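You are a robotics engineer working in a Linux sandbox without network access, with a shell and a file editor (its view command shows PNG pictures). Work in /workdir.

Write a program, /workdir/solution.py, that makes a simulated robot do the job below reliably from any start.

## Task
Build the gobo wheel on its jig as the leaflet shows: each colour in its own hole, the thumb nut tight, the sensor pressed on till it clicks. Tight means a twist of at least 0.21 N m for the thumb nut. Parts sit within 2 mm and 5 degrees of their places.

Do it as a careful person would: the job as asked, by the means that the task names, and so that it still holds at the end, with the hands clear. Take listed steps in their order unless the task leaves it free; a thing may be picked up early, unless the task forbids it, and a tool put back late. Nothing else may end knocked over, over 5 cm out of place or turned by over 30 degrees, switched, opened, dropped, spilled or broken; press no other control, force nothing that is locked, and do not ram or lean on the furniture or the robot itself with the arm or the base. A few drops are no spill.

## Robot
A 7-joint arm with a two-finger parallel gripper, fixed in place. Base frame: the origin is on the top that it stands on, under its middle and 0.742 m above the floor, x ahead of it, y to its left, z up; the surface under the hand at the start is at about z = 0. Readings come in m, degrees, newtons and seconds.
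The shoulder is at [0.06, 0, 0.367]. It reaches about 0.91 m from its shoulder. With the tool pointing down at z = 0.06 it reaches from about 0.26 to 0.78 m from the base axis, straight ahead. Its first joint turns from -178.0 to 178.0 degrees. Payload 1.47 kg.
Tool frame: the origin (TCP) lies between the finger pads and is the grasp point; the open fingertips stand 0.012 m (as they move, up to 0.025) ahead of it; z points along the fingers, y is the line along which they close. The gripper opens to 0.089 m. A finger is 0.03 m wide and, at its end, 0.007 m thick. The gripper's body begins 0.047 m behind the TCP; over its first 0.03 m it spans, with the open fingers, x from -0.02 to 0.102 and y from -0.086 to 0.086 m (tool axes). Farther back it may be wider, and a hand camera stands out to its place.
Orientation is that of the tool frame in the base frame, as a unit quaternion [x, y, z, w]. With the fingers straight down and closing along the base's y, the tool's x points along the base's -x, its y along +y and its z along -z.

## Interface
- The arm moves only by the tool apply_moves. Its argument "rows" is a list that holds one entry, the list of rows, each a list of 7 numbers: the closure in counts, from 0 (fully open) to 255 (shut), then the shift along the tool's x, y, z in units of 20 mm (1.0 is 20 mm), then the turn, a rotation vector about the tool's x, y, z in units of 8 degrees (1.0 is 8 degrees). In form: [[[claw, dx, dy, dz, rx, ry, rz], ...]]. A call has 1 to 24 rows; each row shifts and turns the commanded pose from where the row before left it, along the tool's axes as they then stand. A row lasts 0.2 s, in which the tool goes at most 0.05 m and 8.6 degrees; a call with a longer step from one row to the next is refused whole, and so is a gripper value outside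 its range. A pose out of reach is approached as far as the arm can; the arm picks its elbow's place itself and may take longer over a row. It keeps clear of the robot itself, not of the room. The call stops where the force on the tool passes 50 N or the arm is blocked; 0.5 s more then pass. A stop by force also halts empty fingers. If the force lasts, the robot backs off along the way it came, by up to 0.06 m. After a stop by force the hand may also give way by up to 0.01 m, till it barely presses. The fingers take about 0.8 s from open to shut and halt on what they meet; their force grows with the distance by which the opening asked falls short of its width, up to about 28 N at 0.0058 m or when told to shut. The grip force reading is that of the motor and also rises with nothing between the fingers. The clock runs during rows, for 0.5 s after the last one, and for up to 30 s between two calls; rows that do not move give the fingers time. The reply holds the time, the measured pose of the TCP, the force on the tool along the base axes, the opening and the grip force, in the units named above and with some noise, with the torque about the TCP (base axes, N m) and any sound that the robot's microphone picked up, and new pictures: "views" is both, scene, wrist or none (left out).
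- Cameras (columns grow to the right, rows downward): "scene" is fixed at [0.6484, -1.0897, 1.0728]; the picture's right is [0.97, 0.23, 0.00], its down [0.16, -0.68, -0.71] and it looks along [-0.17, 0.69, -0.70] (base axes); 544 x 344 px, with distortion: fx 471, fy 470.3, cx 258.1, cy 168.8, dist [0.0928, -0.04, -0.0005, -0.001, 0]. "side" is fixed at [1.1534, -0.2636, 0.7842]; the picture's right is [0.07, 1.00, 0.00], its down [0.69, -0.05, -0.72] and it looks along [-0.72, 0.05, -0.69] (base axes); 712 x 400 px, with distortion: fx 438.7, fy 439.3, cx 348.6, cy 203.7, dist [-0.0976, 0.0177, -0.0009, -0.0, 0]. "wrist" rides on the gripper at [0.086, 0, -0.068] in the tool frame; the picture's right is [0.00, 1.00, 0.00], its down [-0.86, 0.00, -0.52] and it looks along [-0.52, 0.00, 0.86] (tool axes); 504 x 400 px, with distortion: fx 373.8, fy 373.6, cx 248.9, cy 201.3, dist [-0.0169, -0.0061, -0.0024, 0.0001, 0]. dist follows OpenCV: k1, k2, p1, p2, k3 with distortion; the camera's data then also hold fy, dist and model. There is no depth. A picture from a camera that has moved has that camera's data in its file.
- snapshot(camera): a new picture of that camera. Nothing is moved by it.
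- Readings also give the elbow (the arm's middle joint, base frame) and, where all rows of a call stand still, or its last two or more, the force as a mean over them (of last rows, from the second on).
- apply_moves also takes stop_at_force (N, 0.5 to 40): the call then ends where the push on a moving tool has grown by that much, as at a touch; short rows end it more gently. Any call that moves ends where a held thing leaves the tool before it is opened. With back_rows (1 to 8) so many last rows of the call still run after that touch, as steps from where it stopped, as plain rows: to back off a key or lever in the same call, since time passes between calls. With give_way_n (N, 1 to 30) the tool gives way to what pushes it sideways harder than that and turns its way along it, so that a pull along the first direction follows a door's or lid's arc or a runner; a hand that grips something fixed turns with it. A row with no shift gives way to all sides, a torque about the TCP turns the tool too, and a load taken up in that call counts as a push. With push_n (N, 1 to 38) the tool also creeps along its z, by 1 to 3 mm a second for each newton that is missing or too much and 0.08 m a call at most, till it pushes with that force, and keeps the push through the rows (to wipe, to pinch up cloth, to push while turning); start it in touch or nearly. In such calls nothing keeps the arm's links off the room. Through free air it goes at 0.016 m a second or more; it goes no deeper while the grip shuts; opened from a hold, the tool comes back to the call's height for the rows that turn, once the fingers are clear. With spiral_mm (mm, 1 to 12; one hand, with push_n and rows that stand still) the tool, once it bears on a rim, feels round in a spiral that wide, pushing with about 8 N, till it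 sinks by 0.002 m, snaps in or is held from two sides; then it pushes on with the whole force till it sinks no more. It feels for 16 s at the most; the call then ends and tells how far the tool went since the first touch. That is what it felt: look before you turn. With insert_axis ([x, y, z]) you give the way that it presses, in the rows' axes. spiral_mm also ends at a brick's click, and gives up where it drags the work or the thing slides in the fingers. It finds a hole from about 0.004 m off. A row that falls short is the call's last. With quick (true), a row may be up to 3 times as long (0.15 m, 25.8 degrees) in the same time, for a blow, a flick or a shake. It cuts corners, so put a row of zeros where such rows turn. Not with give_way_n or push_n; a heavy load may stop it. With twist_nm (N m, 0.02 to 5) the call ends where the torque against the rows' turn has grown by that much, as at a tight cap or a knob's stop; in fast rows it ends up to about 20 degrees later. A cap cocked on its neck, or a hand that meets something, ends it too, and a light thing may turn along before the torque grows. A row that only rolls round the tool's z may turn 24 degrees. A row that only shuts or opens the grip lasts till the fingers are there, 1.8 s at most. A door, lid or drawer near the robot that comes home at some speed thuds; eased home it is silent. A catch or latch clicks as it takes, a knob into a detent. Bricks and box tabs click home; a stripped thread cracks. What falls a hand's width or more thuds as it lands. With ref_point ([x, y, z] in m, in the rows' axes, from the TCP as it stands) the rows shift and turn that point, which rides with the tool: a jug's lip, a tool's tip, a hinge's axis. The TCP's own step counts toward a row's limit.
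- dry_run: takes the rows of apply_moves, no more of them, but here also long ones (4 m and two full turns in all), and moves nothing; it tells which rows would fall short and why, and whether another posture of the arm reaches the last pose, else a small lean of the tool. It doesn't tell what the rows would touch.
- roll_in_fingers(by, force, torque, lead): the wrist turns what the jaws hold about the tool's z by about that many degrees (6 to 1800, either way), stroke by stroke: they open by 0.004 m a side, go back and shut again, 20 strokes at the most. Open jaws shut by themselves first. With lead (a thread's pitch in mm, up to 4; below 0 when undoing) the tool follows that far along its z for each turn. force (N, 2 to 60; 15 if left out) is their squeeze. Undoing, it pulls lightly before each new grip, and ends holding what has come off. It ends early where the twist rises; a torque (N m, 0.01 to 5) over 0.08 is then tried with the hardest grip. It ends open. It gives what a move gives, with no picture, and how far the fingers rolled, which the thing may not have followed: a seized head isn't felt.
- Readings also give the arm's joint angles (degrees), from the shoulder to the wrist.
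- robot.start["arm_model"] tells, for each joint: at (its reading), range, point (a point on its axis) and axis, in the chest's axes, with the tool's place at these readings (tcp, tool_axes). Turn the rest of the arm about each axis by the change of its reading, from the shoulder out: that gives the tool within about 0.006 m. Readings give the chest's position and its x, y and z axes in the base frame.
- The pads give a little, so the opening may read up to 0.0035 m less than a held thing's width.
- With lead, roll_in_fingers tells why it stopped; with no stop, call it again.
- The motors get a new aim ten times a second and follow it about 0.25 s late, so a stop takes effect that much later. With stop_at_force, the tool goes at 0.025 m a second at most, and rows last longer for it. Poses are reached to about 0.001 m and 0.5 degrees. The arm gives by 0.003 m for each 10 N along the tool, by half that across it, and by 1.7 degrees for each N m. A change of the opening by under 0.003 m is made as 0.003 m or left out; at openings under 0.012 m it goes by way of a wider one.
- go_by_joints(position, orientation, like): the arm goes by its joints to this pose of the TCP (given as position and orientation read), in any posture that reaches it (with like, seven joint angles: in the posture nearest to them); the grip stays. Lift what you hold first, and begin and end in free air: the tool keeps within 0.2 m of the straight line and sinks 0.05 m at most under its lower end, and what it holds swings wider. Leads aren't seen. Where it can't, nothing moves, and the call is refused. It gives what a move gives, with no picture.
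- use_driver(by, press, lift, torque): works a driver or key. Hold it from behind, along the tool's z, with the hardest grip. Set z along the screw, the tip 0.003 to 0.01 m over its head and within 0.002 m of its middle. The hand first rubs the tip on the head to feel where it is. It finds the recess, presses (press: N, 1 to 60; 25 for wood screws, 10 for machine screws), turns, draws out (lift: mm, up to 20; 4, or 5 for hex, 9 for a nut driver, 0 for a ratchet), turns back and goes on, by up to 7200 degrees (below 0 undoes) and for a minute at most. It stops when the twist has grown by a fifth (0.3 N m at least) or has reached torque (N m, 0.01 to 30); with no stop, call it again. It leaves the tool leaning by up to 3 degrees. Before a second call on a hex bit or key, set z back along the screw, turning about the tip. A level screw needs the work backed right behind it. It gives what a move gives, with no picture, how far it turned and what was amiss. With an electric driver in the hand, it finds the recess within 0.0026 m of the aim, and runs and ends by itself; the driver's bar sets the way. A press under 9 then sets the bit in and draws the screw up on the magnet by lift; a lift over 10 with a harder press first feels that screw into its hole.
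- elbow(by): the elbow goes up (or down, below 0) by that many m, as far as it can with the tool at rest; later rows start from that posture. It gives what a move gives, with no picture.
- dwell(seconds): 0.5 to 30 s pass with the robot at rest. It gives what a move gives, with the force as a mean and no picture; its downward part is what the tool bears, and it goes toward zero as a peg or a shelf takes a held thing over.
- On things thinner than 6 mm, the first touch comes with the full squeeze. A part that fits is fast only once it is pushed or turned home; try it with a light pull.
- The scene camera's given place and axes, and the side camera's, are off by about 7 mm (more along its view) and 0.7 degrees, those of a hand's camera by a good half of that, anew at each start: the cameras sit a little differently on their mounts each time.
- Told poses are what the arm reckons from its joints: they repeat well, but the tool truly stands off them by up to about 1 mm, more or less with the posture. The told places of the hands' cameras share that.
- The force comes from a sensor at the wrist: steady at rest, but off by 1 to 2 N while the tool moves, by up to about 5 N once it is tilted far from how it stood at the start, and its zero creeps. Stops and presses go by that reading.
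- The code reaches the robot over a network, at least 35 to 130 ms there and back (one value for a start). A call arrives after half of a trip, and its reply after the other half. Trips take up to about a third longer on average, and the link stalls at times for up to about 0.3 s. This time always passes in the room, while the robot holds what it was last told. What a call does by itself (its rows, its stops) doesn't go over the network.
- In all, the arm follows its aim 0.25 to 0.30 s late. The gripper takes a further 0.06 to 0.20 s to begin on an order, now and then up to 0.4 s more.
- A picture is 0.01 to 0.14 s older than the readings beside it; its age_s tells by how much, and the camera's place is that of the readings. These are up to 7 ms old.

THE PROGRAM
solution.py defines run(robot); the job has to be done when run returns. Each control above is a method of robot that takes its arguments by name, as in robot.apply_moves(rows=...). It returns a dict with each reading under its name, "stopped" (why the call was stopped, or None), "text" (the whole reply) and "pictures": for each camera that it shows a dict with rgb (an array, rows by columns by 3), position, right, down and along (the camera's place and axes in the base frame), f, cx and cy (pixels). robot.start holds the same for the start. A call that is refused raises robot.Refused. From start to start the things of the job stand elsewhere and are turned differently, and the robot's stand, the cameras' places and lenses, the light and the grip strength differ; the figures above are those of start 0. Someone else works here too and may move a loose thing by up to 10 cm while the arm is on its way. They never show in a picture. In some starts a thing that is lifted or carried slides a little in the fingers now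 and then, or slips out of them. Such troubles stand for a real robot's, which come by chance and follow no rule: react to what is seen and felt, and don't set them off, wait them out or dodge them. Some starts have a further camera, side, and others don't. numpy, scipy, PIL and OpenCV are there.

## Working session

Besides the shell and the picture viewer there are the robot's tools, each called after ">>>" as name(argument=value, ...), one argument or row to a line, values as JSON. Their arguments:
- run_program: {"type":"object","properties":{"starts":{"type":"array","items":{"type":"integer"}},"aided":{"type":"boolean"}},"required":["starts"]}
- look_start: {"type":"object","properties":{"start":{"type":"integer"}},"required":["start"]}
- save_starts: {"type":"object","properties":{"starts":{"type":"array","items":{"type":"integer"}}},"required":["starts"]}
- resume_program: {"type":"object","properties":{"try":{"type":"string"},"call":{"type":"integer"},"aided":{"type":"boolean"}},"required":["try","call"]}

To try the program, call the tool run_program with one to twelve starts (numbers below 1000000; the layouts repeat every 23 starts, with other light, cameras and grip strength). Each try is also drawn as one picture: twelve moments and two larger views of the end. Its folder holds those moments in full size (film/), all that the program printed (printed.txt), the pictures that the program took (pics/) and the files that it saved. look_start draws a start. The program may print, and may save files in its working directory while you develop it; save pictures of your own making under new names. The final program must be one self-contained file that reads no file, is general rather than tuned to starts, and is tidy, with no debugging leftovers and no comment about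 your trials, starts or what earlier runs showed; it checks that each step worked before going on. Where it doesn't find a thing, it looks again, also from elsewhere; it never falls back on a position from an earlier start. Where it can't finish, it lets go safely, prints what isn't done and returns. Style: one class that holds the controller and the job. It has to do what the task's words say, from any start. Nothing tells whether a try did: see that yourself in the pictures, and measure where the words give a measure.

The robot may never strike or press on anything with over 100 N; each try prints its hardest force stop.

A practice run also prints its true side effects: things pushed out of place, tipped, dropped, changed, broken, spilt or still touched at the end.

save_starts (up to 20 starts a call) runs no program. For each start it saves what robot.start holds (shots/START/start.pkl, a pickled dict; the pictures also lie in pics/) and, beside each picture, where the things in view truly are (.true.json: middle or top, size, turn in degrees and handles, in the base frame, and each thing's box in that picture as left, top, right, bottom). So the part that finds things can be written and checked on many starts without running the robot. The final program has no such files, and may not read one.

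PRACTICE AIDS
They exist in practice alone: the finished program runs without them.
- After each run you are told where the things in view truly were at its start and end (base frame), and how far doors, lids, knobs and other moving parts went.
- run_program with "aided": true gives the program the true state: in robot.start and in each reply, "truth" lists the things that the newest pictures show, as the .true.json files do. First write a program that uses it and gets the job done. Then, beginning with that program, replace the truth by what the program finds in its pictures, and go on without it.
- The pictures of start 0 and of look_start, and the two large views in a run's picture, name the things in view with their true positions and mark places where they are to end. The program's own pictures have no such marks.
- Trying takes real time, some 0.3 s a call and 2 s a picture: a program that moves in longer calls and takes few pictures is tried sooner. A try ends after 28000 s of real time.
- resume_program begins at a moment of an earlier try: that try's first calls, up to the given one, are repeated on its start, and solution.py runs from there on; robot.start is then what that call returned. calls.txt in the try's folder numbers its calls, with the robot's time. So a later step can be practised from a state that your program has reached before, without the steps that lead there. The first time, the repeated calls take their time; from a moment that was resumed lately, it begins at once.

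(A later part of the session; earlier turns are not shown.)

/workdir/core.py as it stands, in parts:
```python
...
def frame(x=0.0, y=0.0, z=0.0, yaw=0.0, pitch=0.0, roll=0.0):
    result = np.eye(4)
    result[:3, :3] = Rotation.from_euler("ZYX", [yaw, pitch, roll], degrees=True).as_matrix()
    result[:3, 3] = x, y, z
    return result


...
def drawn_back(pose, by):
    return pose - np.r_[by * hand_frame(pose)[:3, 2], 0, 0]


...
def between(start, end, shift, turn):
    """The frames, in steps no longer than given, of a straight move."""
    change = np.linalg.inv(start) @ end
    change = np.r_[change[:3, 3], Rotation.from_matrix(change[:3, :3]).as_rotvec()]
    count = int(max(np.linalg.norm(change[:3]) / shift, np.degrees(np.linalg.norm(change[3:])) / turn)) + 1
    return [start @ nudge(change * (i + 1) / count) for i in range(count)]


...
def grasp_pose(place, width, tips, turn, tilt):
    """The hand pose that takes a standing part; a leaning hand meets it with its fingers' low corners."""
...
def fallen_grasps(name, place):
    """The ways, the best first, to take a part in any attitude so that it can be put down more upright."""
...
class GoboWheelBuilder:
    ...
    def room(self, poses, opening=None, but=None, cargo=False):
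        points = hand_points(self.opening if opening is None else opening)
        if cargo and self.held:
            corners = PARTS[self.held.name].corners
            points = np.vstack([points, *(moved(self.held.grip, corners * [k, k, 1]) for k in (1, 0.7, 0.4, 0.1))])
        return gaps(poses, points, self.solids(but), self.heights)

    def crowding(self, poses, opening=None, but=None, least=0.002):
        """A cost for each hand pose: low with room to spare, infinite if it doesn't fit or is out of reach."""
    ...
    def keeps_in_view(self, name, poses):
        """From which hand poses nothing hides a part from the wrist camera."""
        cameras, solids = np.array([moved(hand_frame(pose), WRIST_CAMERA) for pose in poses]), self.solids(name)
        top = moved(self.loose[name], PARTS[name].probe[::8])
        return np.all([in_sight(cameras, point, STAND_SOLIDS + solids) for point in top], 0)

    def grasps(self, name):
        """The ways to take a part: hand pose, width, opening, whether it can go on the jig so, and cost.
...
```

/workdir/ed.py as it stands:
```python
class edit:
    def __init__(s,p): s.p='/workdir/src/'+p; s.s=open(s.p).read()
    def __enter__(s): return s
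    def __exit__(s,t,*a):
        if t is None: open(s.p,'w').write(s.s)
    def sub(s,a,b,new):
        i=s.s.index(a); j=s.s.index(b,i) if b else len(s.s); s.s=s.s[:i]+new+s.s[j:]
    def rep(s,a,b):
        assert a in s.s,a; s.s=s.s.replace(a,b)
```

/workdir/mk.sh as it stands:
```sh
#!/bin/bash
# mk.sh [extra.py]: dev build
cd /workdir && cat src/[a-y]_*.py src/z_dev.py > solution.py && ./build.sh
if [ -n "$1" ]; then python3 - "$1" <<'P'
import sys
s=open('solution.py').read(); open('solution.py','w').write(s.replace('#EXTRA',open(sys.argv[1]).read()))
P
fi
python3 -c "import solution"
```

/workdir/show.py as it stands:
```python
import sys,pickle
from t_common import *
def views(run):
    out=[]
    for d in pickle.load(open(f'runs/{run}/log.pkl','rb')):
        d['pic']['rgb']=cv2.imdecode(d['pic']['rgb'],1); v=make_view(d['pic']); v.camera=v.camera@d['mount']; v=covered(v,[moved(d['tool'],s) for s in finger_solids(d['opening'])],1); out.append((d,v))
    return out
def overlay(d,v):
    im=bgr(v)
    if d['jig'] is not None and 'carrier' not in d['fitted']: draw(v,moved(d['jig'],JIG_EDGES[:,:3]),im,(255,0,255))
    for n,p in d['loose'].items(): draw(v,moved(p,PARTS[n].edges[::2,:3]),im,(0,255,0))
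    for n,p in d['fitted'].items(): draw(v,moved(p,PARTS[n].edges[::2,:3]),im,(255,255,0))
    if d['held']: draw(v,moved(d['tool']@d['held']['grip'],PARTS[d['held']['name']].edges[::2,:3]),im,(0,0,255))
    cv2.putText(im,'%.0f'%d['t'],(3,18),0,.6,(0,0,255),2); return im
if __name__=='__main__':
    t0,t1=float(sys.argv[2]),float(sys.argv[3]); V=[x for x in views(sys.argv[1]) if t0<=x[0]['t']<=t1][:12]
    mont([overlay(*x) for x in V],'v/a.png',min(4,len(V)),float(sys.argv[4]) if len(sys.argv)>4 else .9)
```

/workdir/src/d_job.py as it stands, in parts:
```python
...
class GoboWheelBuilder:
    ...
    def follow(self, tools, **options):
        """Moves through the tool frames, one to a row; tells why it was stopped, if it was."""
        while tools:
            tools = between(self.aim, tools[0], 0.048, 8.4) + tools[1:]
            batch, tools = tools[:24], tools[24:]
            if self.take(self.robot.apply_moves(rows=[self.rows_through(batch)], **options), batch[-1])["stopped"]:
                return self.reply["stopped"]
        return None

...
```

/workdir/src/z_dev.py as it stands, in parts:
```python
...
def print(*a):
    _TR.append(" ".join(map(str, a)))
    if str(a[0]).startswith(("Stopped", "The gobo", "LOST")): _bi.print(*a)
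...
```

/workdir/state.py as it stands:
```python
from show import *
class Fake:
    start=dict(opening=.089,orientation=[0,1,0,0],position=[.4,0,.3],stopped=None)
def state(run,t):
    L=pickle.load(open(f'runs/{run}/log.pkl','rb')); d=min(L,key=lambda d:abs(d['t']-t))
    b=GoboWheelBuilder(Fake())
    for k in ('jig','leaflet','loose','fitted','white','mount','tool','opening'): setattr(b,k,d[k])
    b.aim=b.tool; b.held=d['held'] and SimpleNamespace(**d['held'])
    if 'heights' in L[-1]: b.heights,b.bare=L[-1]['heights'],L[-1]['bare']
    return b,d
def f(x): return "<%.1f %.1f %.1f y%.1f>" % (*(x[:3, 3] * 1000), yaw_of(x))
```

>>> run_program(
  starts=[122,124,125,126,127,128,130,131,135,139,146,152],
)

```text
start 122: the program ran to its end; ended at 713 s after 454 calls; force stops 0; side effects: none; picture: runs/025_start122/film.png
truly, at the start (base frame, m): gobo carrier middle [0.044, 0.388, 0.008], turned 144.0 degrees; red gobo middle [0.673, 0.181, 0.009], turned -1.0 degrees; white gobo middle [0.665, 0.317, 0.009], turned 12.0 degrees; green gobo middle [0.729, 0.258, 0.009], turned -81.0 degrees; orange gobo middle [0.762, 0.102, 0.009], turned -64.0 degrees; purple gobo middle [0.832, 0.144, 0.009], turned -114.0 degrees; yellow gobo middle [0.372, 0.362, 0.009], turned 16.0 degrees; blue gobo middle [0.34, 0.073, 0.009], turned -40.0 degrees; pink gobo middle [0.513, 0.259, 0.009], turned -108.0 degrees; retaining disc middle [0.254, 0.358, 0.007], turned 157.0 degrees; nylon collar middle [0.293, 0.146, 0.005], turned 105.0 degrees; thumb nut middle [0.721, 0.392, 0.007], turned -48.0 degrees; index sensor middle [0.586, 0.296, 0.011], turned 24.0 degrees
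truly, at the end (base frame, m): gobo carrier middle [0.36, 0.232, 0.066], turned -6.0 degrees; red gobo middle [0.406, 0.264, 0.065], turned -71.0 degrees; white gobo middle [0.375, 0.287, 0.065], turned 2.0 degrees; green gobo middle [0.337, 0.284, 0.065], turned -34.0 degrees; orange gobo middle [0.31, 0.257, 0.065], turned -72.0 degrees; purple gobo middle [0.306, 0.219, 0.065], turned -19.0 degrees; yellow gobo middle [0.327, 0.187, 0.065], turned -57.0 degrees; blue gobo middle [0.364, 0.177, 0.065], turned -33.0 degrees; pink gobo middle [0.399, 0.192, 0.065], turned -155.0 degrees; retaining disc middle [0.36, 0.232, 0.081], turned 114.0 degrees; nylon collar middle [0.36, 0.232, 0.092], turned 49.0 degrees; thumb nut middle [0.36, 0.232, 0.113], turned -41.0 degrees; index sensor middle [0.586, 0.296, 0.011], turned 24.0 degrees; leaflet middle [0.457, 0.59, 0.133], turned -2.0 degrees
LOST carrier 142.3 [0.2633, 0.3228, 0.1467]
Stopped: row 6 steps farther than a row can; nothing moved. Not done: nut, sensor.

start 124: the program ran to its end; ended at 555 s after 418 calls; force stops 0; side effects: none; picture: runs/025_start124/film.png
truly, at the start (base frame, m): gobo carrier middle [0.653, 0.315, 0.008], turned -109.0 degrees; red gobo middle [0.295, -0.131, 0.009], turned 108.0 degrees; white gobo middle [0.159, 0.032, 0.009], turned -106.0 degrees; green gobo middle [0.374, -0.095, 0.009], turned -121.0 degrees; orange gobo middle [0.344, -0.01, 0.009], turned -15.0 degrees; purple gobo middle [0.309, 0.067, 0.009], turned 26.0 degrees; yellow gobo middle [0.37, 0.29, 0.009], turned -133.0 degrees; blue gobo middle [0.548, 0.054, 0.009], turned 153.0 degrees; pink gobo middle [0.477, -0.001, 0.009], turned -124.0 degrees; retaining disc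 middle [0.77, 0.147, 0.007], turned 114.0 degrees; nylon collar middle [0.555, -0.087, 0.005], turned 75.0 degrees; thumb nut middle [0.243, -0.173, 0.007], turned 104.0 degrees; index sensor middle [0.629, -0.049, 0.011], turned 47.0 degrees
truly, at the end (base frame, m): gobo carrier middle [0.519, 0.159, 0.066], turned -137.0 degrees; red gobo middle [0.512, 0.103, 0.065], turned 137.0 degrees; white gobo middle [0.549, 0.111, 0.065], turned -80.0 degrees; green gobo middle [0.573, 0.142, 0.065], turned -59.0 degrees; orange gobo middle [0.571, 0.181, 0.065], turned 28.0 degrees; purple gobo middle [0.545, 0.209, 0.065], turned -11.0 degrees; yellow gobo middle [0.507, 0.214, 0.065], turned -152.0 degrees; blue gobo middle [0.475, 0.193, 0.065], turned -95.0 degrees; pink gobo middle [0.463, 0.156, 0.065], turned -164.0 degrees; retaining disc middle [0.52, 0.159, 0.081], turned 159.0 degrees; nylon collar middle [0.519, 0.159, 0.092], turned 98.0 degrees; thumb nut middle [0.519, 0.159, 0.113], turned 169.0 degrees; index sensor middle [0.629, -0.049, 0.011], turned 47.0 degrees; leaflet middle [0.683, -0.216, 0.133], turned -144.0 degrees
LOST disc 398.0 [0.6249, 0.0931, 0.1447]
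Stopped: row 6 steps farther than a row can; nothing moved. Not done: nut, sensor.

start 125: the program ran to its end; ended at 439 s after 331 calls; force stops 0; side effects: none; picture: runs/025_start125/film.png
truly, at the start (base frame, m): gobo carrier middle [0.248, 0.094, 0.008], turned -33.0 degrees; red gobo middle [0.707, -0.219, 0.009], turned -29.0 degrees; white gobo middle [0.661, -0.254, 0.009], turned -116.0 degrees; green gobo middle [0.47, -0.355, 0.009], turned 22.0 degrees; orange gobo middle [0.599, -0.056, 0.009], turned -100.0 degrees; purple gobo middle [0.573, -0.229, 0.009], turned -152.0 degrees; yellow gobo middle [0.686, -0.154, 0.009], turned -116.0 degrees; blue gobo middle [0.719, -0.385, 0.009], turned -1.0 degrees; pink gobo middle [0.84, -0.279, 0.009], turned -159.0 degrees; retaining disc middle [0.427, 0.146, 0.007], turned 56.0 degrees; nylon collar middle [0.537, 0.018, 0.005], turned -130.0 degrees; thumb nut middle [0.583, -0.359, 0.007], turned -103.0 degrees; index sensor middle [0.537, -0.085, 0.011], turned 127.0 degrees
truly, at the end (base frame, m): gobo carrier middle [0.433, -0.115, 0.066], turned -52.0 degrees; red gobo middle [0.488, -0.127, 0.065], turned -96.0 degrees; white gobo middle [0.483, -0.089, 0.065], turned -134.0 degrees; green gobo middle [0.454, -0.063, 0.065], turned 72.0 degrees; orange gobo middle [0.416, -0.062, 0.065], turned -130.0 degrees; purple gobo middle [0.385, -0.086, 0.065], turned -73.0 degrees; yellow gobo middle [0.378, -0.123, 0.065], turned -179.0 degrees; blue gobo middle [0.396, -0.157, 0.065], turned -4.0 degrees; pink gobo middle [0.432, -0.172, 0.065], turned 128.0 degrees; retaining disc middle [0.433, -0.115, 0.081], turned 9.0 degrees; nylon collar middle [0.433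, -0.115, 0.092], turned -152.0 degrees; thumb nut middle [0.433, -0.115, 0.113], turned -95.0 degrees; index sensor middle [0.537, -0.085, 0.011], turned 127.0 degrees; leaflet middle [0.798, 0.032, 0.133], turned -43.0 degrees
Stopped: row 7 steps farther than a row can; nothing moved. Not done: nut, sensor.

start 126: the program ran to its end; ended at 466 s after 350 calls; force stops 0; side effects: none; picture: runs/025_start126/film.png
truly, at the start (base frame, m): gobo carrier middle [0.784, -0.018, 0.008], turned -146.0 degrees; red gobo middle [0.319, -0.19, 0.009], turned 55.0 degrees; white gobo middle [0.464, -0.256, 0.009], turned 106.0 degrees; green gobo middle [0.3, 0.098, 0.009], turned -149.0 degrees; orange gobo middle [0.65, -0.365, 0.009], turned 168.0 degrees; purple gobo middle [0.25, -0.29, 0.009], turned 62.0 degrees; yellow gobo middle [0.143, -0.262, 0.009], turned -70.0 degrees; blue gobo middle [0.321, -0.111, 0.009], turned -26.0 degrees; pink gobo middle [0.591, 0.044, 0.009], turned -144.0 degrees; retaining disc middle [0.746, -0.331, 0.007], turned -67.0 degrees; nylon collar middle [0.562, -0.271, 0.005], turned -139.0 degrees; thumb nut middle [0.402, -0.205, 0.007], turned 141.0 degrees; index sensor middle [0.628, -0.256, 0.011], turned -165.0 degrees
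truly, at the end (base frame, m): gobo carrier middle [0.563, -0.129, 0.066], turned -178.0 degrees; red gobo middle [0.521, -0.166, 0.065], turned 52.0 degrees; white gobo middle [0.555, -0.184, 0.065], turned 136.0 degrees; green gobo middle [0.592, -0.177, 0.065], turned -129.0 degrees; orange gobo middle [0.616, -0.147, 0.065], turned -161.0 degrees; purple gobo middle [0.615, -0.109, 0.065], turned 54.0 degrees; yellow gobo middle [0.59, -0.08, 0.065], turned -18.0 degrees; blue gobo middle [0.552, -0.074, 0.065], turned 16.0 degrees; pink gobo middle [0.519, -0.095, 0.065], turned -174.0 degrees; retaining disc middle [0.563, -0.129, 0.081], turned -58.0 degrees; nylon collar middle [0.563, -0.128, 0.092], turned -107.0 degrees; thumb nut middle [0.563, -0.129, 0.113], turned 153.0 degrees; index sensor middle [0.628, -0.256, 0.011], turned -165.0 degrees; leaflet middle [0.639, -0.518, 0.133], turned -177.0 degrees
Stopped: row 6 steps farther than a row can; nothing moved. Not done: nut, sensor.

start 127: the program ran to its end; ended at 558 s after 422 calls; force stops 0; side effects: none; picture: runs/025_start127/film.png
truly, at the start (base frame, m): gobo carrier middle [0.337, 0.055, 0.008], turned -39.0 degrees; red gobo middle [0.517, -0.276, 0.009], turned -25.0 degrees; white gobo middle [0.756, -0.215, 0.009], turned -142.0 degrees; green gobo middle [0.66, -0.21, 0.009], turned -85.0 degrees; orange gobo middle [0.528, 0.108, 0.009], turned -133.0 degrees; purple gobo middle [0.759, -0.307, 0.009], turned 165.0 degrees; yellow gobo middle [0.591, -0.331, 0.009], turned 169.0 degrees; blue gobo middle [0.722, -0.37, 0.009], turned -148.0 degrees; pink gobo middle [0.66, -0.438, 0.009], turned 26.0 degrees; retaining disc middle [0.432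, 0.243, 0.007], turned -64.0 degrees; nylon collar middle [0.683, 0.062, 0.005], turned -121.0 degrees; thumb nut middle [0.642, -0.05, 0.007], turned 104.0 degrees; index sensor middle [0.664, -0.346, 0.011], turned -28.0 degrees; leaflet middle [0.796, 0.155, 0.133], turned -38.0 degrees
truly, at the end (base frame, m): gobo carrier middle [0.47, -0.087, 0.066], turned -42.0 degrees; red gobo middle [0.526, -0.088, 0.065], turned -56.0 degrees; white gobo middle [0.514, -0.052, 0.065], turned -141.0 degrees; green gobo middle [0.481, -0.032, 0.065], turned -64.0 degrees; orange gobo middle [0.444, -0.038, 0.065], turned -174.0 degrees; purple gobo middle [0.419, -0.067, 0.065], turned -107.0 degrees; yellow gobo middle [0.418, -0.104, 0.065], turned 139.0 degrees; blue gobo middle [0.441, -0.134, 0.065], turned -139.0 degrees; pink gobo middle [0.479, -0.142, 0.065], turned -16.0 degrees; retaining disc middle [0.47, -0.086, 0.081], turned -41.0 degrees; nylon collar middle [0.47, -0.087, 0.092], turned -123.0 degrees; thumb nut middle [0.47, -0.087, 0.113], turned 94.0 degrees; index sensor middle [0.664, -0.346, 0.011], turned -28.0 degrees; leaflet middle [0.796, 0.155, 0.133], turned -38.0 degrees
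LOST nut 490.1 [0.6408, -0.0493, 0.0597]
Stopped: row 6 steps farther than a row can; nothing moved. Not done: nut, sensor.

start 128: the program ran to its end; ended at 820 s after 520 calls; force stops 0; side effects: none; picture: runs/025_start128/film.png
truly, at the start (base frame, m): gobo carrier middle [0.593, -0.384, 0.008], turned 164.0 degrees; red gobo middle [0.457, 0.114, 0.009], turned -2.0 degrees; white gobo middle [0.216, -0.162, 0.009], turned 175.0 degrees; green gobo middle [0.323, 0.163, 0.009], turned 129.0 degrees; orange gobo middle [0.312, -0.268, 0.009], turned 117.0 degrees; purple gobo middle [0.151, -0.135, 0.009], turned -145.0 degrees; yellow gobo middle [0.342, 0.057, 0.009], turned 0.0 degrees; blue gobo middle [0.373, -0.293, 0.009], turned 157.0 degrees; pink gobo middle [0.28, -0.209, 0.009], turned 169.0 degrees; retaining disc middle [0.41, -0.462, 0.007], turned -57.0 degrees; nylon collar middle [0.536, -0.168, 0.005], turned -80.0 degrees; thumb nut middle [0.43, -0.034, 0.007], turned 89.0 degrees; index sensor middle [0.285, -0.388, 0.011], turned 8.0 degrees
truly, at the end (base frame, m): gobo carrier middle [0.457, -0.25, 0.066], turned 130.0 degrees; red gobo middle [0.402, -0.24, 0.065], turned -114.0 degrees; white gobo middle [0.409, -0.277, 0.065], turned 172.0 degrees; green gobo middle [0.438, -0.302, 0.065], turned -40.0 degrees; orange gobo middle [0.476, -0.302, 0.065], turned 116.0 degrees; purple gobo middle [0.506, -0.278, 0.065], turned -14.0 degrees; yellow gobo middle [0.513, -0.24, 0.065], turned -78.0 degrees; blue gobo middle [0.493, -0.207, 0.065], turned -82.0 degrees; pink gobo middle [0.457, -0.194, 0.065], turned 129.0 degrees; retaining disc middle [0.457, -0.249, 0.081], turned -50.0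 degrees; nylon collar middle [0.457, -0.249, 0.092], turned -150.0 degrees; thumb nut middle [0.457, -0.249, 0.113], turned 70.0 degrees; index sensor middle [0.285, -0.388, 0.011], turned 8.0 degrees; leaflet middle [0.164, -0.508, 0.133], turned 129.0 degrees
LOST green 150.0 [0.3968, 0.095, 0.1605]
LOST green 213.6 [0.3964, 0.0949, 0.1602]
Stopped: row 6 steps farther than a row can; nothing moved. Not done: nut, sensor.

start 130: the program ran to its end; ended at 441 s after 314 calls; force stops 0; side effects: none; picture: runs/025_start130/film.png
truly, at the start (base frame, m): gobo carrier middle [0.672, 0.356, 0.008], turned -134.0 degrees; red gobo middle [0.341, 0.34, 0.009], turned -113.0 degrees; white gobo middle [0.12, 0.265, 0.009], turned 92.0 degrees; green gobo middle [0.371, 0.197, 0.009], turned -154.0 degrees; orange gobo middle [0.285, 0.07, 0.009], turned 130.0 degrees; purple gobo middle [0.233, 0.297, 0.009], turned 21.0 degrees; yellow gobo middle [0.051, 0.294, 0.009], turned 80.0 degrees; blue gobo middle [0.447, 0.145, 0.009], turned -151.0 degrees; pink gobo middle [0.406, 0.392, 0.009], turned -67.0 degrees; retaining disc middle [0.655, 0.134, 0.007], turned 99.0 degrees; nylon collar middle [0.42, 0.004, 0.005], turned -37.0 degrees; thumb nut middle [0.569, 0.117, 0.007], turned -166.0 degrees; index sensor middle [0.315, 0.252, 0.011], turned 15.0 degrees; leaflet middle [0.491, -0.126, 0.133], turned -177.0 degrees
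truly, at the end (base frame, m): gobo carrier middle [0.504, 0.242, 0.066], turned -177.0 degrees; red gobo middle [0.464, 0.204, 0.065], turned 159.0 degrees; white gobo middle [0.498, 0.187, 0.065], turned 12.0 degrees; green gobo middle [0.535, 0.195, 0.065], turned -121.0 degrees; orange gobo middle [0.558, 0.226, 0.065], turned 113.0 degrees; purple gobo middle [0.556, 0.264, 0.065], turned 75.0 degrees; yellow gobo middle [0.53, 0.292, 0.065], turned -27.0 degrees; blue gobo middle [0.492, 0.297, 0.065], turned -28.0 degrees; pink gobo middle [0.46, 0.275, 0.065], turned -146.0 degrees; retaining disc middle [0.504, 0.242, 0.081], turned 123.0 degrees; nylon collar middle [0.504, 0.242, 0.092], turned -83.0 degrees; thumb nut middle [0.504, 0.242, 0.113], turned -125.0 degrees; index sensor middle [0.315, 0.252, 0.011], turned 15.0 degrees; leaflet middle [0.491, -0.126, 0.133], turned -177.0 degrees
Stopped: row 7 steps farther than a row can; nothing moved. Not done: nut, sensor.

start 131: the program ran to its end; ended at 466 s after 324 calls; force stops 0; side effects: none; picture: runs/025_start131/film.png
truly, at the start (base frame, m): gobo carrier middle [0.02, 0.295, 0.008], turned 7.0 degrees; red gobo middle [0.363, 0.103, 0.009], turned -115.0 degrees; white gobo middle [0.181, 0.09, 0.009], turned -174.0 degrees; green gobo middle [0.574, 0.48, 0.009], turned -40.0 degrees; orange gobo middle [0.531, 0.351, 0.009], turned -41.0 degrees; purple gobo middle [0.703, 0.265, 0.009], turned -65.0 degrees; yellow gobo middle [0.475, 0.08, 0.009], turned -100.0 degrees; blue gobo middle [0.424, 0.19, 0.009], turned 59.0 degrees; pink gobo middle [0.38, 0.382, 0.009], turned -126.0 degrees; retaining disc middle [0.207, 0.392, 0.007], turned -80.0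 degrees; nylon collar middle [0.029, 0.457, 0.005], turned 71.0 degrees; thumb nut middle [0.487, 0.437, 0.007], turned -52.0 degrees; index sensor middle [0.298, 0.356, 0.011], turned -38.0 degrees; leaflet middle [0.126, 0.614, 0.133], turned 3.0 degrees
truly, at the end (base frame, m): gobo carrier middle [0.237, 0.234, 0.066], turned 4.0 degrees; red gobo middle [0.278, 0.274, 0.065], turned -147.0 degrees; white gobo middle [0.243, 0.29, 0.065], turned 174.0 degrees; green gobo middle [0.205, 0.28, 0.065], turned -34.0 degrees; orange gobo middle [0.184, 0.249, 0.065], turned -75.0 degrees; purple gobo middle [0.187, 0.211, 0.065], turned 30.0 degrees; yellow gobo middle [0.213, 0.184, 0.065], turned -126.0 degrees; blue gobo middle [0.251, 0.18, 0.065], turned 54.0 degrees; pink gobo middle [0.283, 0.201, 0.065], turned 149.0 degrees; retaining disc middle [0.237, 0.234, 0.081], turned -116.0 degrees; nylon collar middle [0.237, 0.234, 0.092], turned 96.0 degrees; thumb nut middle [0.237, 0.234, 0.113], turned -88.0 degrees; index sensor middle [0.298, 0.356, 0.011], turned -38.0 degrees; leaflet middle [0.126, 0.614, 0.133], turned 3.0 degrees
Stopped: row 6 steps farther than a row can; nothing moved. Not done: nut, sensor.

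start 135: the program ran to its end; ended at 476 s after 348 calls; force stops 0; side effects: none; picture: runs/025_start135/film.png
truly, at the start (base frame, m): gobo carrier middle [0.723, 0.21, 0.008], turned -104.0 degrees; red gobo middle [0.509, -0.087, 0.009], turned 62.0 degrees; white gobo middle [0.525, -0.152, 0.009], turned 84.0 degrees; green gobo middle [0.427, 0.162, 0.009], turned -143.0 degrees; orange gobo middle [0.496, 0.238, 0.009], turned 98.0 degrees; purple gobo middle [0.255, -0.154, 0.009], turned -79.0 degrees; yellow gobo middle [0.324, -0.19, 0.009], turned 82.0 degrees; blue gobo middle [0.343, 0.062, 0.009], turned 82.0 degrees; pink gobo middle [0.411, -0.095, 0.009], turned -144.0 degrees; retaining disc middle [0.805, -0.079, 0.007], turned 46.0 degrees; nylon collar middle [0.714, -0.108, 0.005], turned -94.0 degrees; thumb nut middle [0.199, 0.051, 0.007], turned 22.0 degrees; index sensor middle [0.289, 0.144, 0.011], turned -86.0 degrees; leaflet middle [0.588, -0.326, 0.133], turned -175.0 degrees
truly, at the end (base frame, m): gobo carrier middle [0.558, 0.051, 0.066], turned -174.0 degrees; red gobo middle [0.519, 0.011, 0.065], turned 25.0 degrees; white gobo middle [0.554, -0.005, 0.065], turned 108.0 degrees; green gobo middle [0.591, 0.006, 0.065], turned -118.0 degrees; orange gobo middle [0.612, 0.038, 0.065], turned 72.0 degrees; purple gobo middle [0.608, 0.076, 0.065], turned -103.0 degrees; yellow gobo middle [0.58, 0.102, 0.065], turned 107.0 degrees; blue gobo middle [0.542, 0.105, 0.065], turned 96.0 degrees; pink gobo middle [0.511, 0.081, 0.065], turned -150.0 degrees; retaining disc middle [0.558, 0.051, 0.081], turned 67.0 degrees; nylon collar middle [0.558, 0.051, 0.092], turned -89.0 degrees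; thumb nut middle [0.558, 0.051, 0.113], turned 4.0 degrees; index sensor middle [0.289, 0.144, 0.011], turned -86.0 degrees; leaflet middle [0.588, -0.326, 0.133], turned -175.0 degrees
Stopped: row 7 steps farther than a row can; nothing moved. Not done: nut, sensor.

start 139: the program ran to its end; ended at 421 s after 317 calls; force stops 0; side effects: none; picture: runs/025_start139/film.png
truly, at the start (base frame, m): gobo carrier middle [0.2, 0.657, 0.008], turned -19.0 degrees; red gobo middle [0.059, 0.393, 0.009], turned -3.0 degrees; white gobo middle [0.321, 0.147, 0.009], turned -84.0 degrees; green gobo middle [0.367, 0.077, 0.009], turned 89.0 degrees; orange gobo middle [0.427, 0.429, 0.009], turned -63.0 degrees; purple gobo middle [0.463, 0.112, 0.009], turned -49.0 degrees; yellow gobo middle [0.208, 0.251, 0.009], turned -155.0 degrees; blue gobo middle [0.168, 0.468, 0.009], turned 0.0 degrees; pink gobo middle [0.408, 0.507, 0.009], turned -161.0 degrees; retaining disc middle [0.475, 0.241, 0.007], turned -175.0 degrees; nylon collar middle [0.317, 0.282, 0.005], turned -35.0 degrees; thumb nut middle [0.373, 0.261, 0.007], turned -90.0 degrees; index sensor middle [0.265, -0.106, 0.011], turned 151.0 degrees
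truly, at the end (base frame, m): gobo carrier middle [0.286, 0.418, 0.066], turned -93.0 degrees; red gobo middle [0.32, 0.374, 0.065], turned -43.0 degrees; white gobo middle [0.341, 0.406, 0.065], turned -27.0 degrees; green gobo middle [0.336, 0.445, 0.065], turned -150.0 degrees; orange gobo middle [0.308, 0.471, 0.065], turned -34.0 degrees; purple gobo middle [0.27, 0.472, 0.065], turned -48.0 degrees; yellow gobo middle [0.239, 0.449, 0.065], turned -145.0 degrees; blue gobo middle [0.231, 0.411, 0.065], turned -21.0 degrees; pink gobo middle [0.248, 0.378, 0.065], turned -140.0 degrees; retaining disc middle [0.287, 0.419, 0.081], turned -152.0 degrees; nylon collar middle [0.287, 0.419, 0.092], turned -67.0 degrees; thumb nut middle [0.286, 0.419, 0.113], turned -107.0 degrees; index sensor middle [0.265, -0.106, 0.011], turned 151.0 degrees; leaflet middle [0.675, 0.289, 0.133], turned -95.0 degrees
Stopped: row 6 steps farther than a row can; nothing moved. Not done: nut, sensor.

start 146: the program ran to its end; ended at 491 s after 347 calls; force stops 0; side effects: none; picture: runs/025_start146/film.png
truly, at the start (base frame, m): gobo carrier middle [0.018, 0.332, 0.008], turned 60.0 degrees; red gobo middle [0.537, 0.43, 0.009], turned -129.0 degrees; white gobo middle [0.473, 0.294, 0.009], turned 71.0 degrees; green gobo middle [0.497, 0.136, 0.009], turned 3.0 degrees; orange gobo middle [0.421, 0.198, 0.009], turned -33.0 degrees; purple gobo middle [0.543, 0.308, 0.009], turned -117.0 degrees; yellow gobo middle [0.613, -0.014, 0.009], turned 122.0 degrees; blue gobo middle [0.561, 0.194, 0.009], turned 117.0 degrees; pink gobo middle [0.369, 0.139, 0.009], turned 174.0 degrees; retaining disc middle [0.257, 0.32, 0.007], turned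 -4.0 degrees; nylon collar middle [0.488, 0.242, 0.005], turned 96.0 degrees; thumb nut middle [0.391, 0.051, 0.007], turned 135.0 degrees; index sensor middle [0.624, 0.122, 0.011], turned 164.0 degrees; leaflet middle [0.38, 0.596, 0.133], turned -5.0 degrees
truly, at the end (base frame, m): gobo carrier middle [0.224, 0.201, 0.066], turned -6.0 degrees; red gobo middle [0.27, 0.232, 0.065], turned 168.0 degrees; white gobo middle [0.239, 0.255, 0.065], turned 48.0 degrees; green gobo middle [0.201, 0.252, 0.065], turned 19.0 degrees; orange gobo middle [0.173, 0.226, 0.065], turned -69.0 degrees; purple gobo middle [0.17, 0.188, 0.065], turned -145.0 degrees; yellow gobo middle [0.191, 0.155, 0.065], turned 95.0 degrees; blue gobo middle [0.228, 0.145, 0.065], turned 113.0 degrees; pink gobo middle [0.263, 0.16, 0.065], turned 120.0 degrees; retaining disc middle [0.223, 0.2, 0.081], turned -6.0 degrees; nylon collar middle [0.224, 0.201, 0.092], turned 109.0 degrees; thumb nut middle [0.224, 0.201, 0.113], turned 174.0 degrees; index sensor middle [0.624, 0.122, 0.011], turned 164.0 degrees; leaflet middle [0.38, 0.596, 0.133], turned -5.0 degrees
LOST purple 319.0 [0.5418, 0.3081, 0.0677]
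Stopped: row 6 steps farther than a row can; nothing moved. Not done: nut, sensor.

start 152: the program ran to its end; ended at 181 s after 91 calls; force stops 0; side effects: none; picture: runs/025_start152/film.png
truly, at the start (base frame, m): gobo carrier middle [0.251, 0.082, 0.008], turned -28.0 degrees; red gobo middle [0.177, -0.593, 0.009], turned 121.0 degrees; white gobo middle [0.067, -0.304, 0.009], turned -60.0 degrees; green gobo middle [0.303, -0.366, 0.009], turned -128.0 degrees; orange gobo middle [0.173, -0.137, 0.01], turned -76.0 degrees; purple gobo middle [0.418, -0.377, 0.009], turned 16.0 degrees; yellow gobo middle [0.323, -0.547, 0.009], turned -71.0 degrees; blue gobo middle [0.1, -0.189, 0.009], turned 159.0 degrees; pink gobo middle [0.197, -0.297, 0.009], turned 137.0 degrees; retaining disc middle [0.437, 0.079, 0.007], turned -159.0 degrees; nylon collar middle [0.438, -0.259, 0.005], turned 38.0 degrees; thumb nut middle [0.408, -0.134, 0.007], turned -164.0 degrees; index sensor middle [0.424, -0.473, 0.011], turned -148.0 degrees; leaflet middle [0.624, -0.039, 0.133], turned -83.0 degrees
truly, at the end (base frame, m): gobo carrier middle [0.265, -0.146, 0.066], turned -87.0 degrees; red gobo middle [0.177, -0.593, 0.009], turned 121.0 degrees; white gobo middle [0.067, -0.304, 0.009], turned -60.0 degrees; green gobo middle [0.303, -0.366, 0.009], turned -128.0 degrees; orange gobo middle [0.173, -0.137, 0.01], turned -76.0 degrees; purple gobo middle [0.418, -0.377, 0.009], turned 16.0 degrees; yellow gobo middle [0.323, -0.547, 0.009], turned -71.0 degrees; blue gobo middle [0.1, -0.189, 0.009], turned 159.0 degrees; pink gobo middle [0.197, -0.297, 0.009], turned 137.0 degrees; retaining disc middle [0.437, 0.079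, 0.007], turned -159.0 degrees; nylon collar middle [0.438, -0.259, 0.005], turned 38.0 degrees; thumb nut middle [0.408, -0.134, 0.007], turned -164.0 degrees; index sensor middle [0.424, -0.473, 0.011], turned -148.0 degrees
Stopped: the hand can't get at orange. Not done: orange, green, white, red, pink, blue, yellow, purple, disc, collar, nut, sensor.
```

```bash
cd /workdir && python3 - <<'E'
from ed import *
with edit('d_job.py') as e:
    e.rep('''            tools = between(self.aim, tools[0], 0.048, 8.4) + tools[1:]
''','''            tools = [step for pair in zip([self.aim, *tools], tools) for step in between(*pair, 0.048, 8.4)]
''')
    e.rep('"""Moves through the tool frames, one to a row; tells','"""Moves through the tool frames, with a row or more for each; tells')
E
./mk.sh; cat tr.sh; ./tr.sh 025_start152 0 200 "travel" | cut -c1-260; echo; grep -v "travel" runs/019_start129/trace.txt | head -40 | cut -c1-200
```

```text
#!/bin/bash
# tr.sh run t0 t1 [pattern to drop]
awk -v a=$2 -v b=$3 '{ if ($1+0>0) t=$1+0; if (t>=a && t<=b) print }' runs/$1/trace.txt | grep -v "${4:- travel }" | sed 's/ cpu0\.[0-9]//; s/{name=[a-z]* //' | cut -c1-${W:-170}
   5.5 unwind -> None 
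  72.0 find_parts [11] -> {'collar', 'orange', 'nut', 'sensor', 'disc', 'carrier', 'purple', 'red', 'blue', 'white', 'yellow', 'pink', 'green'}  cpu9.2
  72.0 study_table -> None jig <264.9 -146.3 0.0 y-86.4 t0.0> mount [-4.723   2.9088 -4.9576] [-0.0904  0.2152 -0.2823] white [240.3147 237.9716 233.0857]
carrier<252.1 80.7 0.0 y-28.1 t0.0> orange<171.0 -137.8 0.0 y0.0 t0.0> green<301.3 -367.0 0.0 y0.0 t0.0> white<66.1 -305.2 0.0 y0.0 t0.0> red<175.3 -593.0 0.0 y0.0 t0.0> 
  72.0 hemmed_in orange -> True  cpu1.8
  72.0 hemmed_in green -> False 
  72.0 hemmed_in white -> False 
  72.0 hemmed_in red -> False 
  72.0 hemmed_in pink -> False 
  72.0 hemmed_in blue -> False 
  72.0 hemmed_in yellow -> False 
  72.0 hemmed_in purple -> False 
  72.0 hemmed_in disc -> False 
  72.0 hemmed_in collar -> False 
  72.0 hemmed_in nut -> False 
  72.0 hemmed_in sensor -> False 
  90.9 find_parts [view] -> {'carrier'}  cpu1.3
   locate carrier [-0.2449 -0.3381] -0.2 0.79
  99.3 feel (250.6 81.4 30.9 y21.9 t0.0 tw-1) -> False (249.8 81.6 30.5 y22.0 t0.2 tw-1) F[0.0, -0.1, -0.3] o54.8
   locate carrier [-0.1098  0.403 ] -0.6 0.69
 101.3 note_grip carrier 0.0386 <250.6 81.4 0.0 y-28.1 t0.0> -> True width=0.0386 grip=<0.7 -0.0 30.3 y50.8 t179.6>} o39.6
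 102.5 take_up carrier [22.0528] -> {pose=(250.8 81.7 30.9 y22.1 t0.0 tw-1) width=0.0386 opening=0.0546 cost=0.3000 direct=True}  cpu2.4
   WAY 4 0.146
 108.3 check_grip view -> True width=0.0386 grip=<0.7 -0.0 30.3 y50.8 t179.6>} o39.6
 113.0 feel (264.2 -146.0 85.3 y-35.6 t0.2 tw-0) 4 -> True (264.4 -145.9 88.1 y-35.6 t0.4 tw-0) F[0.1, -0.7, -2.0] o39.6 foot-0.2
 113.0 lower_onto_seat carrier -> True  cpu1.3
 115.2 let_go -> <265.1 -146.4 57.8 y-86.4 t0.4> 
   locate carrier [-0.0807  0.5995] -0.5 0.80
 115.9 sits_right carrier view -86.3996 -> True 
 115.9 fit_part carrier -> None  cpu3.8
 134.2 find_parts [view view view] -> {'blue', 'white', 'orange', 'pink', 'disc'}  cpu2.2
   fallen orange 3 30 <174.9 -141.4 3.5 y120.1 t20.6> 0.66 <170.9 -138.2 25.6 y179.9 t171.8> 0.63 <168.4 -136.8 4.1 y-0.8 t19.9> 0.62 cpu10
   fallen orange 3 15 <172.9 -136.8 2.1 y-51.8 t2.5> 0.91 <172.9 -137.7 27.0 y-180.0 t177.8> 0.74 <167.8 -132.2 7.6 y-42.6 t40.3> 0.66 cpu5
 171.5 examine orange [ 0.1732 -0.1387  0.012 ] -> [<172.9 -136.8 0.0 y-51.8 t0.0> 0.9067]  cpu7.5
 171.5 search orange -> None  cpu19.8
 171.5 recover orange -> None  cpu19.8
Stopped: the hand can't get at orange. Not done: orange, green, white, red, pink, blue, yellow, purple, disc, collar, nut, sensor.

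   6.0 unwind -> None  cpu0.0
  68.4 find_parts [11] -> {'red', 'purple', 'sensor', 'white', 'disc', 'orange', 'yellow', 'carrier', 'pink', 'blue', 'collar', 'green', 'nut'}  cpu10.6
  68.4 study_table -> None jig <265.2 -146.5 0.0 y-86.3 t0.0> mount [ 1.2901 -0.8238  1.5092] [-0.1901  0.3502 -0.1056] white [169.9988 168.3861 162.5483]
carrier<249.7 81.4 0.0 y-27.8 t0.0> orange<171.5 -136.3 0.0 y0.0 t0.0> green<302.6 -367.3 0.0 y0.0 t0.0> white<66.9 -305.3 0.0 y0.0 t0.0> red<176.7 -592.9 0.0 y0.0 t0.0> pink<196.5 -296.9 0.0 y0.0 t0.
  68.4 hemmed_in orange -> True  cpu1.9
  92.1 find_parts [view] -> {'orange', 'blue'}  cpu1.0
   locate orange [ 0.3004 -0.506 ] 0.0 0.79
 101.4 feel (174.2 -137.9 36.0 y180.0 t12.0 tw-130) -> False (174.3 -137.4 35.9 y-179.8 t12.1 tw-130) F[0.3, 0.1, 0.4] o48.8 cpu0.0
   locate orange [ 0.1781 -0.6304] 0.0 0.77
 103.8 note_grip orange 0.0320 <173.4 -137.9 0.0 y0.0 t0.0> -> True {name=orange width=0.0320 grip=<-7.3 -0.3 35.3 y-179.8 t167.9>} o32.8 cpu0.0
 105.1 take_up orange [180.0000] -> {pose=(173.9 -137.4 36.0 y180.0 t12.0 tw-130) width=0.0320 opening=0.0480 cost=25.1114 direct=False}  cpu4.5
   WAY 4 0.080
 112.3 feel (179.6 -399.9 24.0 y-73.3 t12.0 tw0) 4 -> True (178.4 -399.4 36.1 y-73.5 t12.0 tw-0) F[0.2, 0.5, 1.8] o32.8 foot-55.9 cpu0.0
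 115.0 let_go -> <178.8 -399.5 0.1 y106.3 t0.1>  cpu0.0
 115.0 set_aside -> None  cpu0.8
 115.0 hemmed_in green -> False  cpu0.2
 115.0 hemmed_in white -> False  cpu0.0
 115.0 hemmed_in red -> False  cpu0.0
 115.0 hemmed_in pink -> False  cpu0.2
 115.0 hemmed_in blue -> False  cpu0.4
 115.0 hemmed_in yellow -> False  cpu0.0
 115.0 hemmed_in purple -> False  cpu0.0
 115.0 hemmed_in disc -> False  cpu0.0
 115.0 hemmed_in collar -> False  cpu0.2
 115.0 hemmed_in nut -> False  cpu0.2
 115.0 hemmed_in sensor -> False  cpu0.0
 123.7 find_parts [view] -> {'carrier', 'blue'}  cpu1.3
   locate carrier [-0.0876  0.2203] -0.2 0.77
 132.3 feel (250.9 82.0 30.9 y22.0 t0.0 tw-1) -> False (250.5 82.4 31.0 y22.1 t-0.1 tw-1) F[0.2, 0.2, 0.4] o54.4 cpu0.0
   locate carrier [-0.4562  0.3865] 0.0 0.62
 134.8 note_grip carrier 0.0386 <250.9 82.0 0.0 y-28.0 t0.0> -> True {name=carrier width=0.0386 grip=<0.3 0.1 30.9 y49.8 t179.5>} o39.6 cpu0.1
 136.3 take_up carrier [22.1473] -> {pose=(251.0 81.8 30.9 y22.1 t0.0 tw-1) width=0.0386 opening=0.0546 cost=0.3000 direct=True}  cpu2.8
   WAY 4 0.147
 142.3 check_grip view -> True {name=carrier width=0.0386 grip=<0.3 0.1 30.9 y49.8 t179.5>} o39.6 cpu0.0
 147.1 feel (265.0 -146.5 85.9 y-36.5 t-0.3 tw-1) 4 -> True (264.8 -146.5 88.8 y-36.4 t-0.3 tw-1) F[0.8, -0.1, -1.7] o39.6 foot-0.1 cpu0.0
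 147.1 lower_onto_seat carrier -> True  cpu1.5
 149.3 let_go -> <264.9 -146.6 57.9 y-86.2 t0.3>  cpu0.0
   locate carrier [-0.2416  0.5032] -0.3 0.80
 150.1 sits_right carrier view -86.1619 -> True  cpu0.1
 150.1 fit_part carrier -> None  cpu4.5
```

```bash
cd /workdir && python3 show.py 025_start152 120 175 0.8; cat > t23.py <<'E'
from state import *
import core
b,d=state('025_start152',90.9)
P0=frame(.1730,-.1370)
for dx,dy in ((0,0),(-.002,-.001),(-.003,.002),(0.002,-.002),(-.004,.004)):
    b.loose['orange']=frame(dx,dy)@P0
    g=b.grasps('orange'); print(dx,dy,len(g),[(x.pose[3:].tolist(),round(x.opening,3),round(x.cost)) for x in sorted(g,key=lambda x:x.cost)[:6]])
    G=fallen_grasps('orange',b.loose['orange'])
    c=np.maximum(*(b.crowding([drawn_back(e.pose,k) for e in G],0.041,'orange',least=0.001) for k in (0,.035)))
    print('  fallen',len(G),np.isfinite(c).sum(),[(G[i].pose[3:].tolist(),round(c[i]),round(G[i].cost,1)) for i in np.argsort(c)[:6]], sorted({tuple(G[i].pose[3:].astype(int).tolist()) for i in np.flatnonzero(np.isfinite(c))}))
b.loose['orange']=P0
for tilt in (0,12,22,32,-12,-22,-32):
    poses=[grasp_pose(P0,.032,.0085,t,tilt) for t in range(0,360,10)]
    gap,unk,reach=b.room(poses,.04,'orange'); v=b.keeps_in_view('orange',poses)
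    print(tilt,' '.join('%d:%s%s%.0f#%d'%(p[3],'' if r else 'R','' if s else 'V',g[:-1].min()*1000,g[:-1].argmin()) for p,g,r,s in zip(poses,gap,reach,v) if g[:-1].min()>-.004))
E
python3 t23.py
```

```text
0 0 4 [([180.0, 12.0], 0.048, 25), ([190.0, 12.0], 0.048, 27), ([180.0, 12.0], 0.04, 27), ([190.0, 12.0], 0.04, 28)]
  fallen 8208 94 [([290.0, -32.0], 7, np.float64(5.6)), ([280.0, -32.0], 7, np.float64(5.6)), ([270.0, -32.0], 7, np.float64(5.6)), ([190.0, 17.0], 7, np.float64(4.7)), ([190.0, 17.0], 7, np.float64(4.3)), ([80.0, 45.0], 7, np.float64(6.9))] [(20, -18), (20, -11), (30, -25), (30, -18), (60, 52), (70, 45), (70, 52), (80, 31), (80, 38), (80, 45), (80, 52), (90, 24), (90, 31), (160, 10), (160, 17), (170, 10), (170, 17), (180, 10), (180, 17), (190, 10), (190, 17), (200, 10), (200, 17), (210, 24), (260, -32), (270, -32), (270, -25), (280, -32), (280, -25), (290, -32), (290, -25), (300, -25), (310, -18), (320, -18), (320, -11), (330, -18), (330, -11)]
-0.002 -0.001 0 []
  fallen 8208 97 [([270.0, -32.0], 6, np.float64(5.6)), ([190.0, 17.0], 7, np.float64(4.7)), ([190.0, 17.0], 7, np.float64(4.3)), ([290.0, -32.0], 7, np.float64(5.6)), ([280.0, -32.0], 7, np.float64(5.6)), ([190.0, 17.0], 7, np.float64(3.0))] [(20, -18), (20, -11), (30, -25), (60, 52), (70, 38), (70, 45), (70, 52), (80, 31), (80, 38), (80, 45), (80, 52), (90, 24), (90, 31), (160, 10), (160, 17), (170, 10), (170, 17), (180, 10), (180, 17), (190, 10), (190, 17), (200, 10), (200, 17), (210, 24), (260, -32), (270, -32), (270, -25), (280, -32), (280, -25), (290, -32), (290, -25), (300, -25), (310, -25), (320, -18), (330, -18), (330, -11)]
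-0.003 0.002 1 [([310.0, -22.0], 0.048, 36)]
  fallen 8208 99 [([190.0, 17.0], 7, np.float64(4.7)), ([190.0, 17.0], 7, np.float64(4.3)), ([190.0, 17.0], 7, np.float64(3.9)), ([280.0, -32.0], 7, np.float64(5.6)), ([190.0, 17.0], 7, np.float64(3.0)), ([290.0, -32.0], 7, np.float64(5.6))] [(20, -18), (20, -11), (30, -25), (60, 52), (70, 45), (70, 52), (80, 38), (80, 45), (80, 52), (90, 31), (160, 10), (160, 17), (170, 10), (170, 17), (180, 10), (180, 17), (190, 10), (190, 17), (200, 17), (210, 24), (260, -32), (270, -32), (270, -25), (280, -32), (280, -25), (290, -32), (300, -25), (310, -25), (320, -25), (320, -18), (330, -18), (330, -11)]
0.002 -0.002 5 [([20.0, -12.0], 0.048, 25), ([200.0, 12.0], 0.048, 26), ([190.0, 12.0], 0.048, 26), ([180.0, 12.0], 0.048, 27), ([180.0, 12.0], 0.04, 29)]
  fallen 8208 88 [([280.0, -32.0], 7, np.float64(5.6)), ([270.0, -32.0], 7, np.float64(5.6)), ([70.0, 52.0], 7, np.float64(7.7)), ([80.0, 45.0], 7, np.float64(6.9)), ([80.0, 52.0], 8, np.float64(7.7)), ([80.0, 38.0], 8, np.float64(6.1))] [(20, -18), (20, -11), (30, -18), (40, -25), (60, 52), (70, 38), (70, 45), (70, 52), (80, 31), (80, 38), (80, 45), (80, 52), (90, 24), (90, 31), (160, 10), (160, 17), (170, 10), (170, 17), (180, 10), (180, 17), (190, 10), (190, 17), (200, 10), (200, 17), (210, 17), (260, -32), (260, -25), (270, -32), (270, -25), (280, -32), (280, -25), (290, -32), (290, -25), (320, -18), (320, -11), (330, -18), (330, -11)]
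-0.004 0.004 2 [([310.0, -22.0], 0.048, 35), ([320.0, -22.0], 0.048, 38)]
  fallen 8208 92 [([280.0, -32.0], 7, np.float64(5.6)), ([190.0, 17.0], 7, np.float64(4.7)), ([190.0, 17.0], 7, np.float64(3.9)), ([190.0, 17.0], 7, np.float64(4.3)), ([190.0, 17.0], 7, np.float64(3.4)), ([190.0, 17.0], 7, np.float64(3.9))] [(20, -18), (30, -25), (60, 52), (70, 45), (70, 52), (80, 38), (80, 45), (80, 52), (90, 31), (160, 10), (160, 17), (170, 10), (170, 17), (180, 10), (180, 17), (190, 10), (190, 17), (200, 17), (200, 24), (210, 24), (270, -32), (280, -32), (290, -32), (310, -25), (320, -25), (320, -18), (330, -18), (330, -11)]
0 
12 140:RV-3#0 150:RV-1#0 160:V1#4 170:V1#4 180:3#0 190:2#0 200:1#4 210:R-4#0
22 90:-3#0 100:R-4#0 120:R0#0 130:R1#4 140:R1#8 210:1#4
32 70:-3#0 80:1#4 90:1#4 100:R1#4 110:R1#4 120:R1#4 130:R-2#8
-12 0:V-0#8 10:V-3#8 20:1#4 30:R-4#0 320:-3#0 330:-1#0 340:-3#8 350:-3#8
-22 30:1#4 270:-3#0 280:-4#0 300:0#0 310:-1#6 320:-2#6
-32 250:-3#0 260:1#4 270:1#4 280:1#4 290:1#4
```

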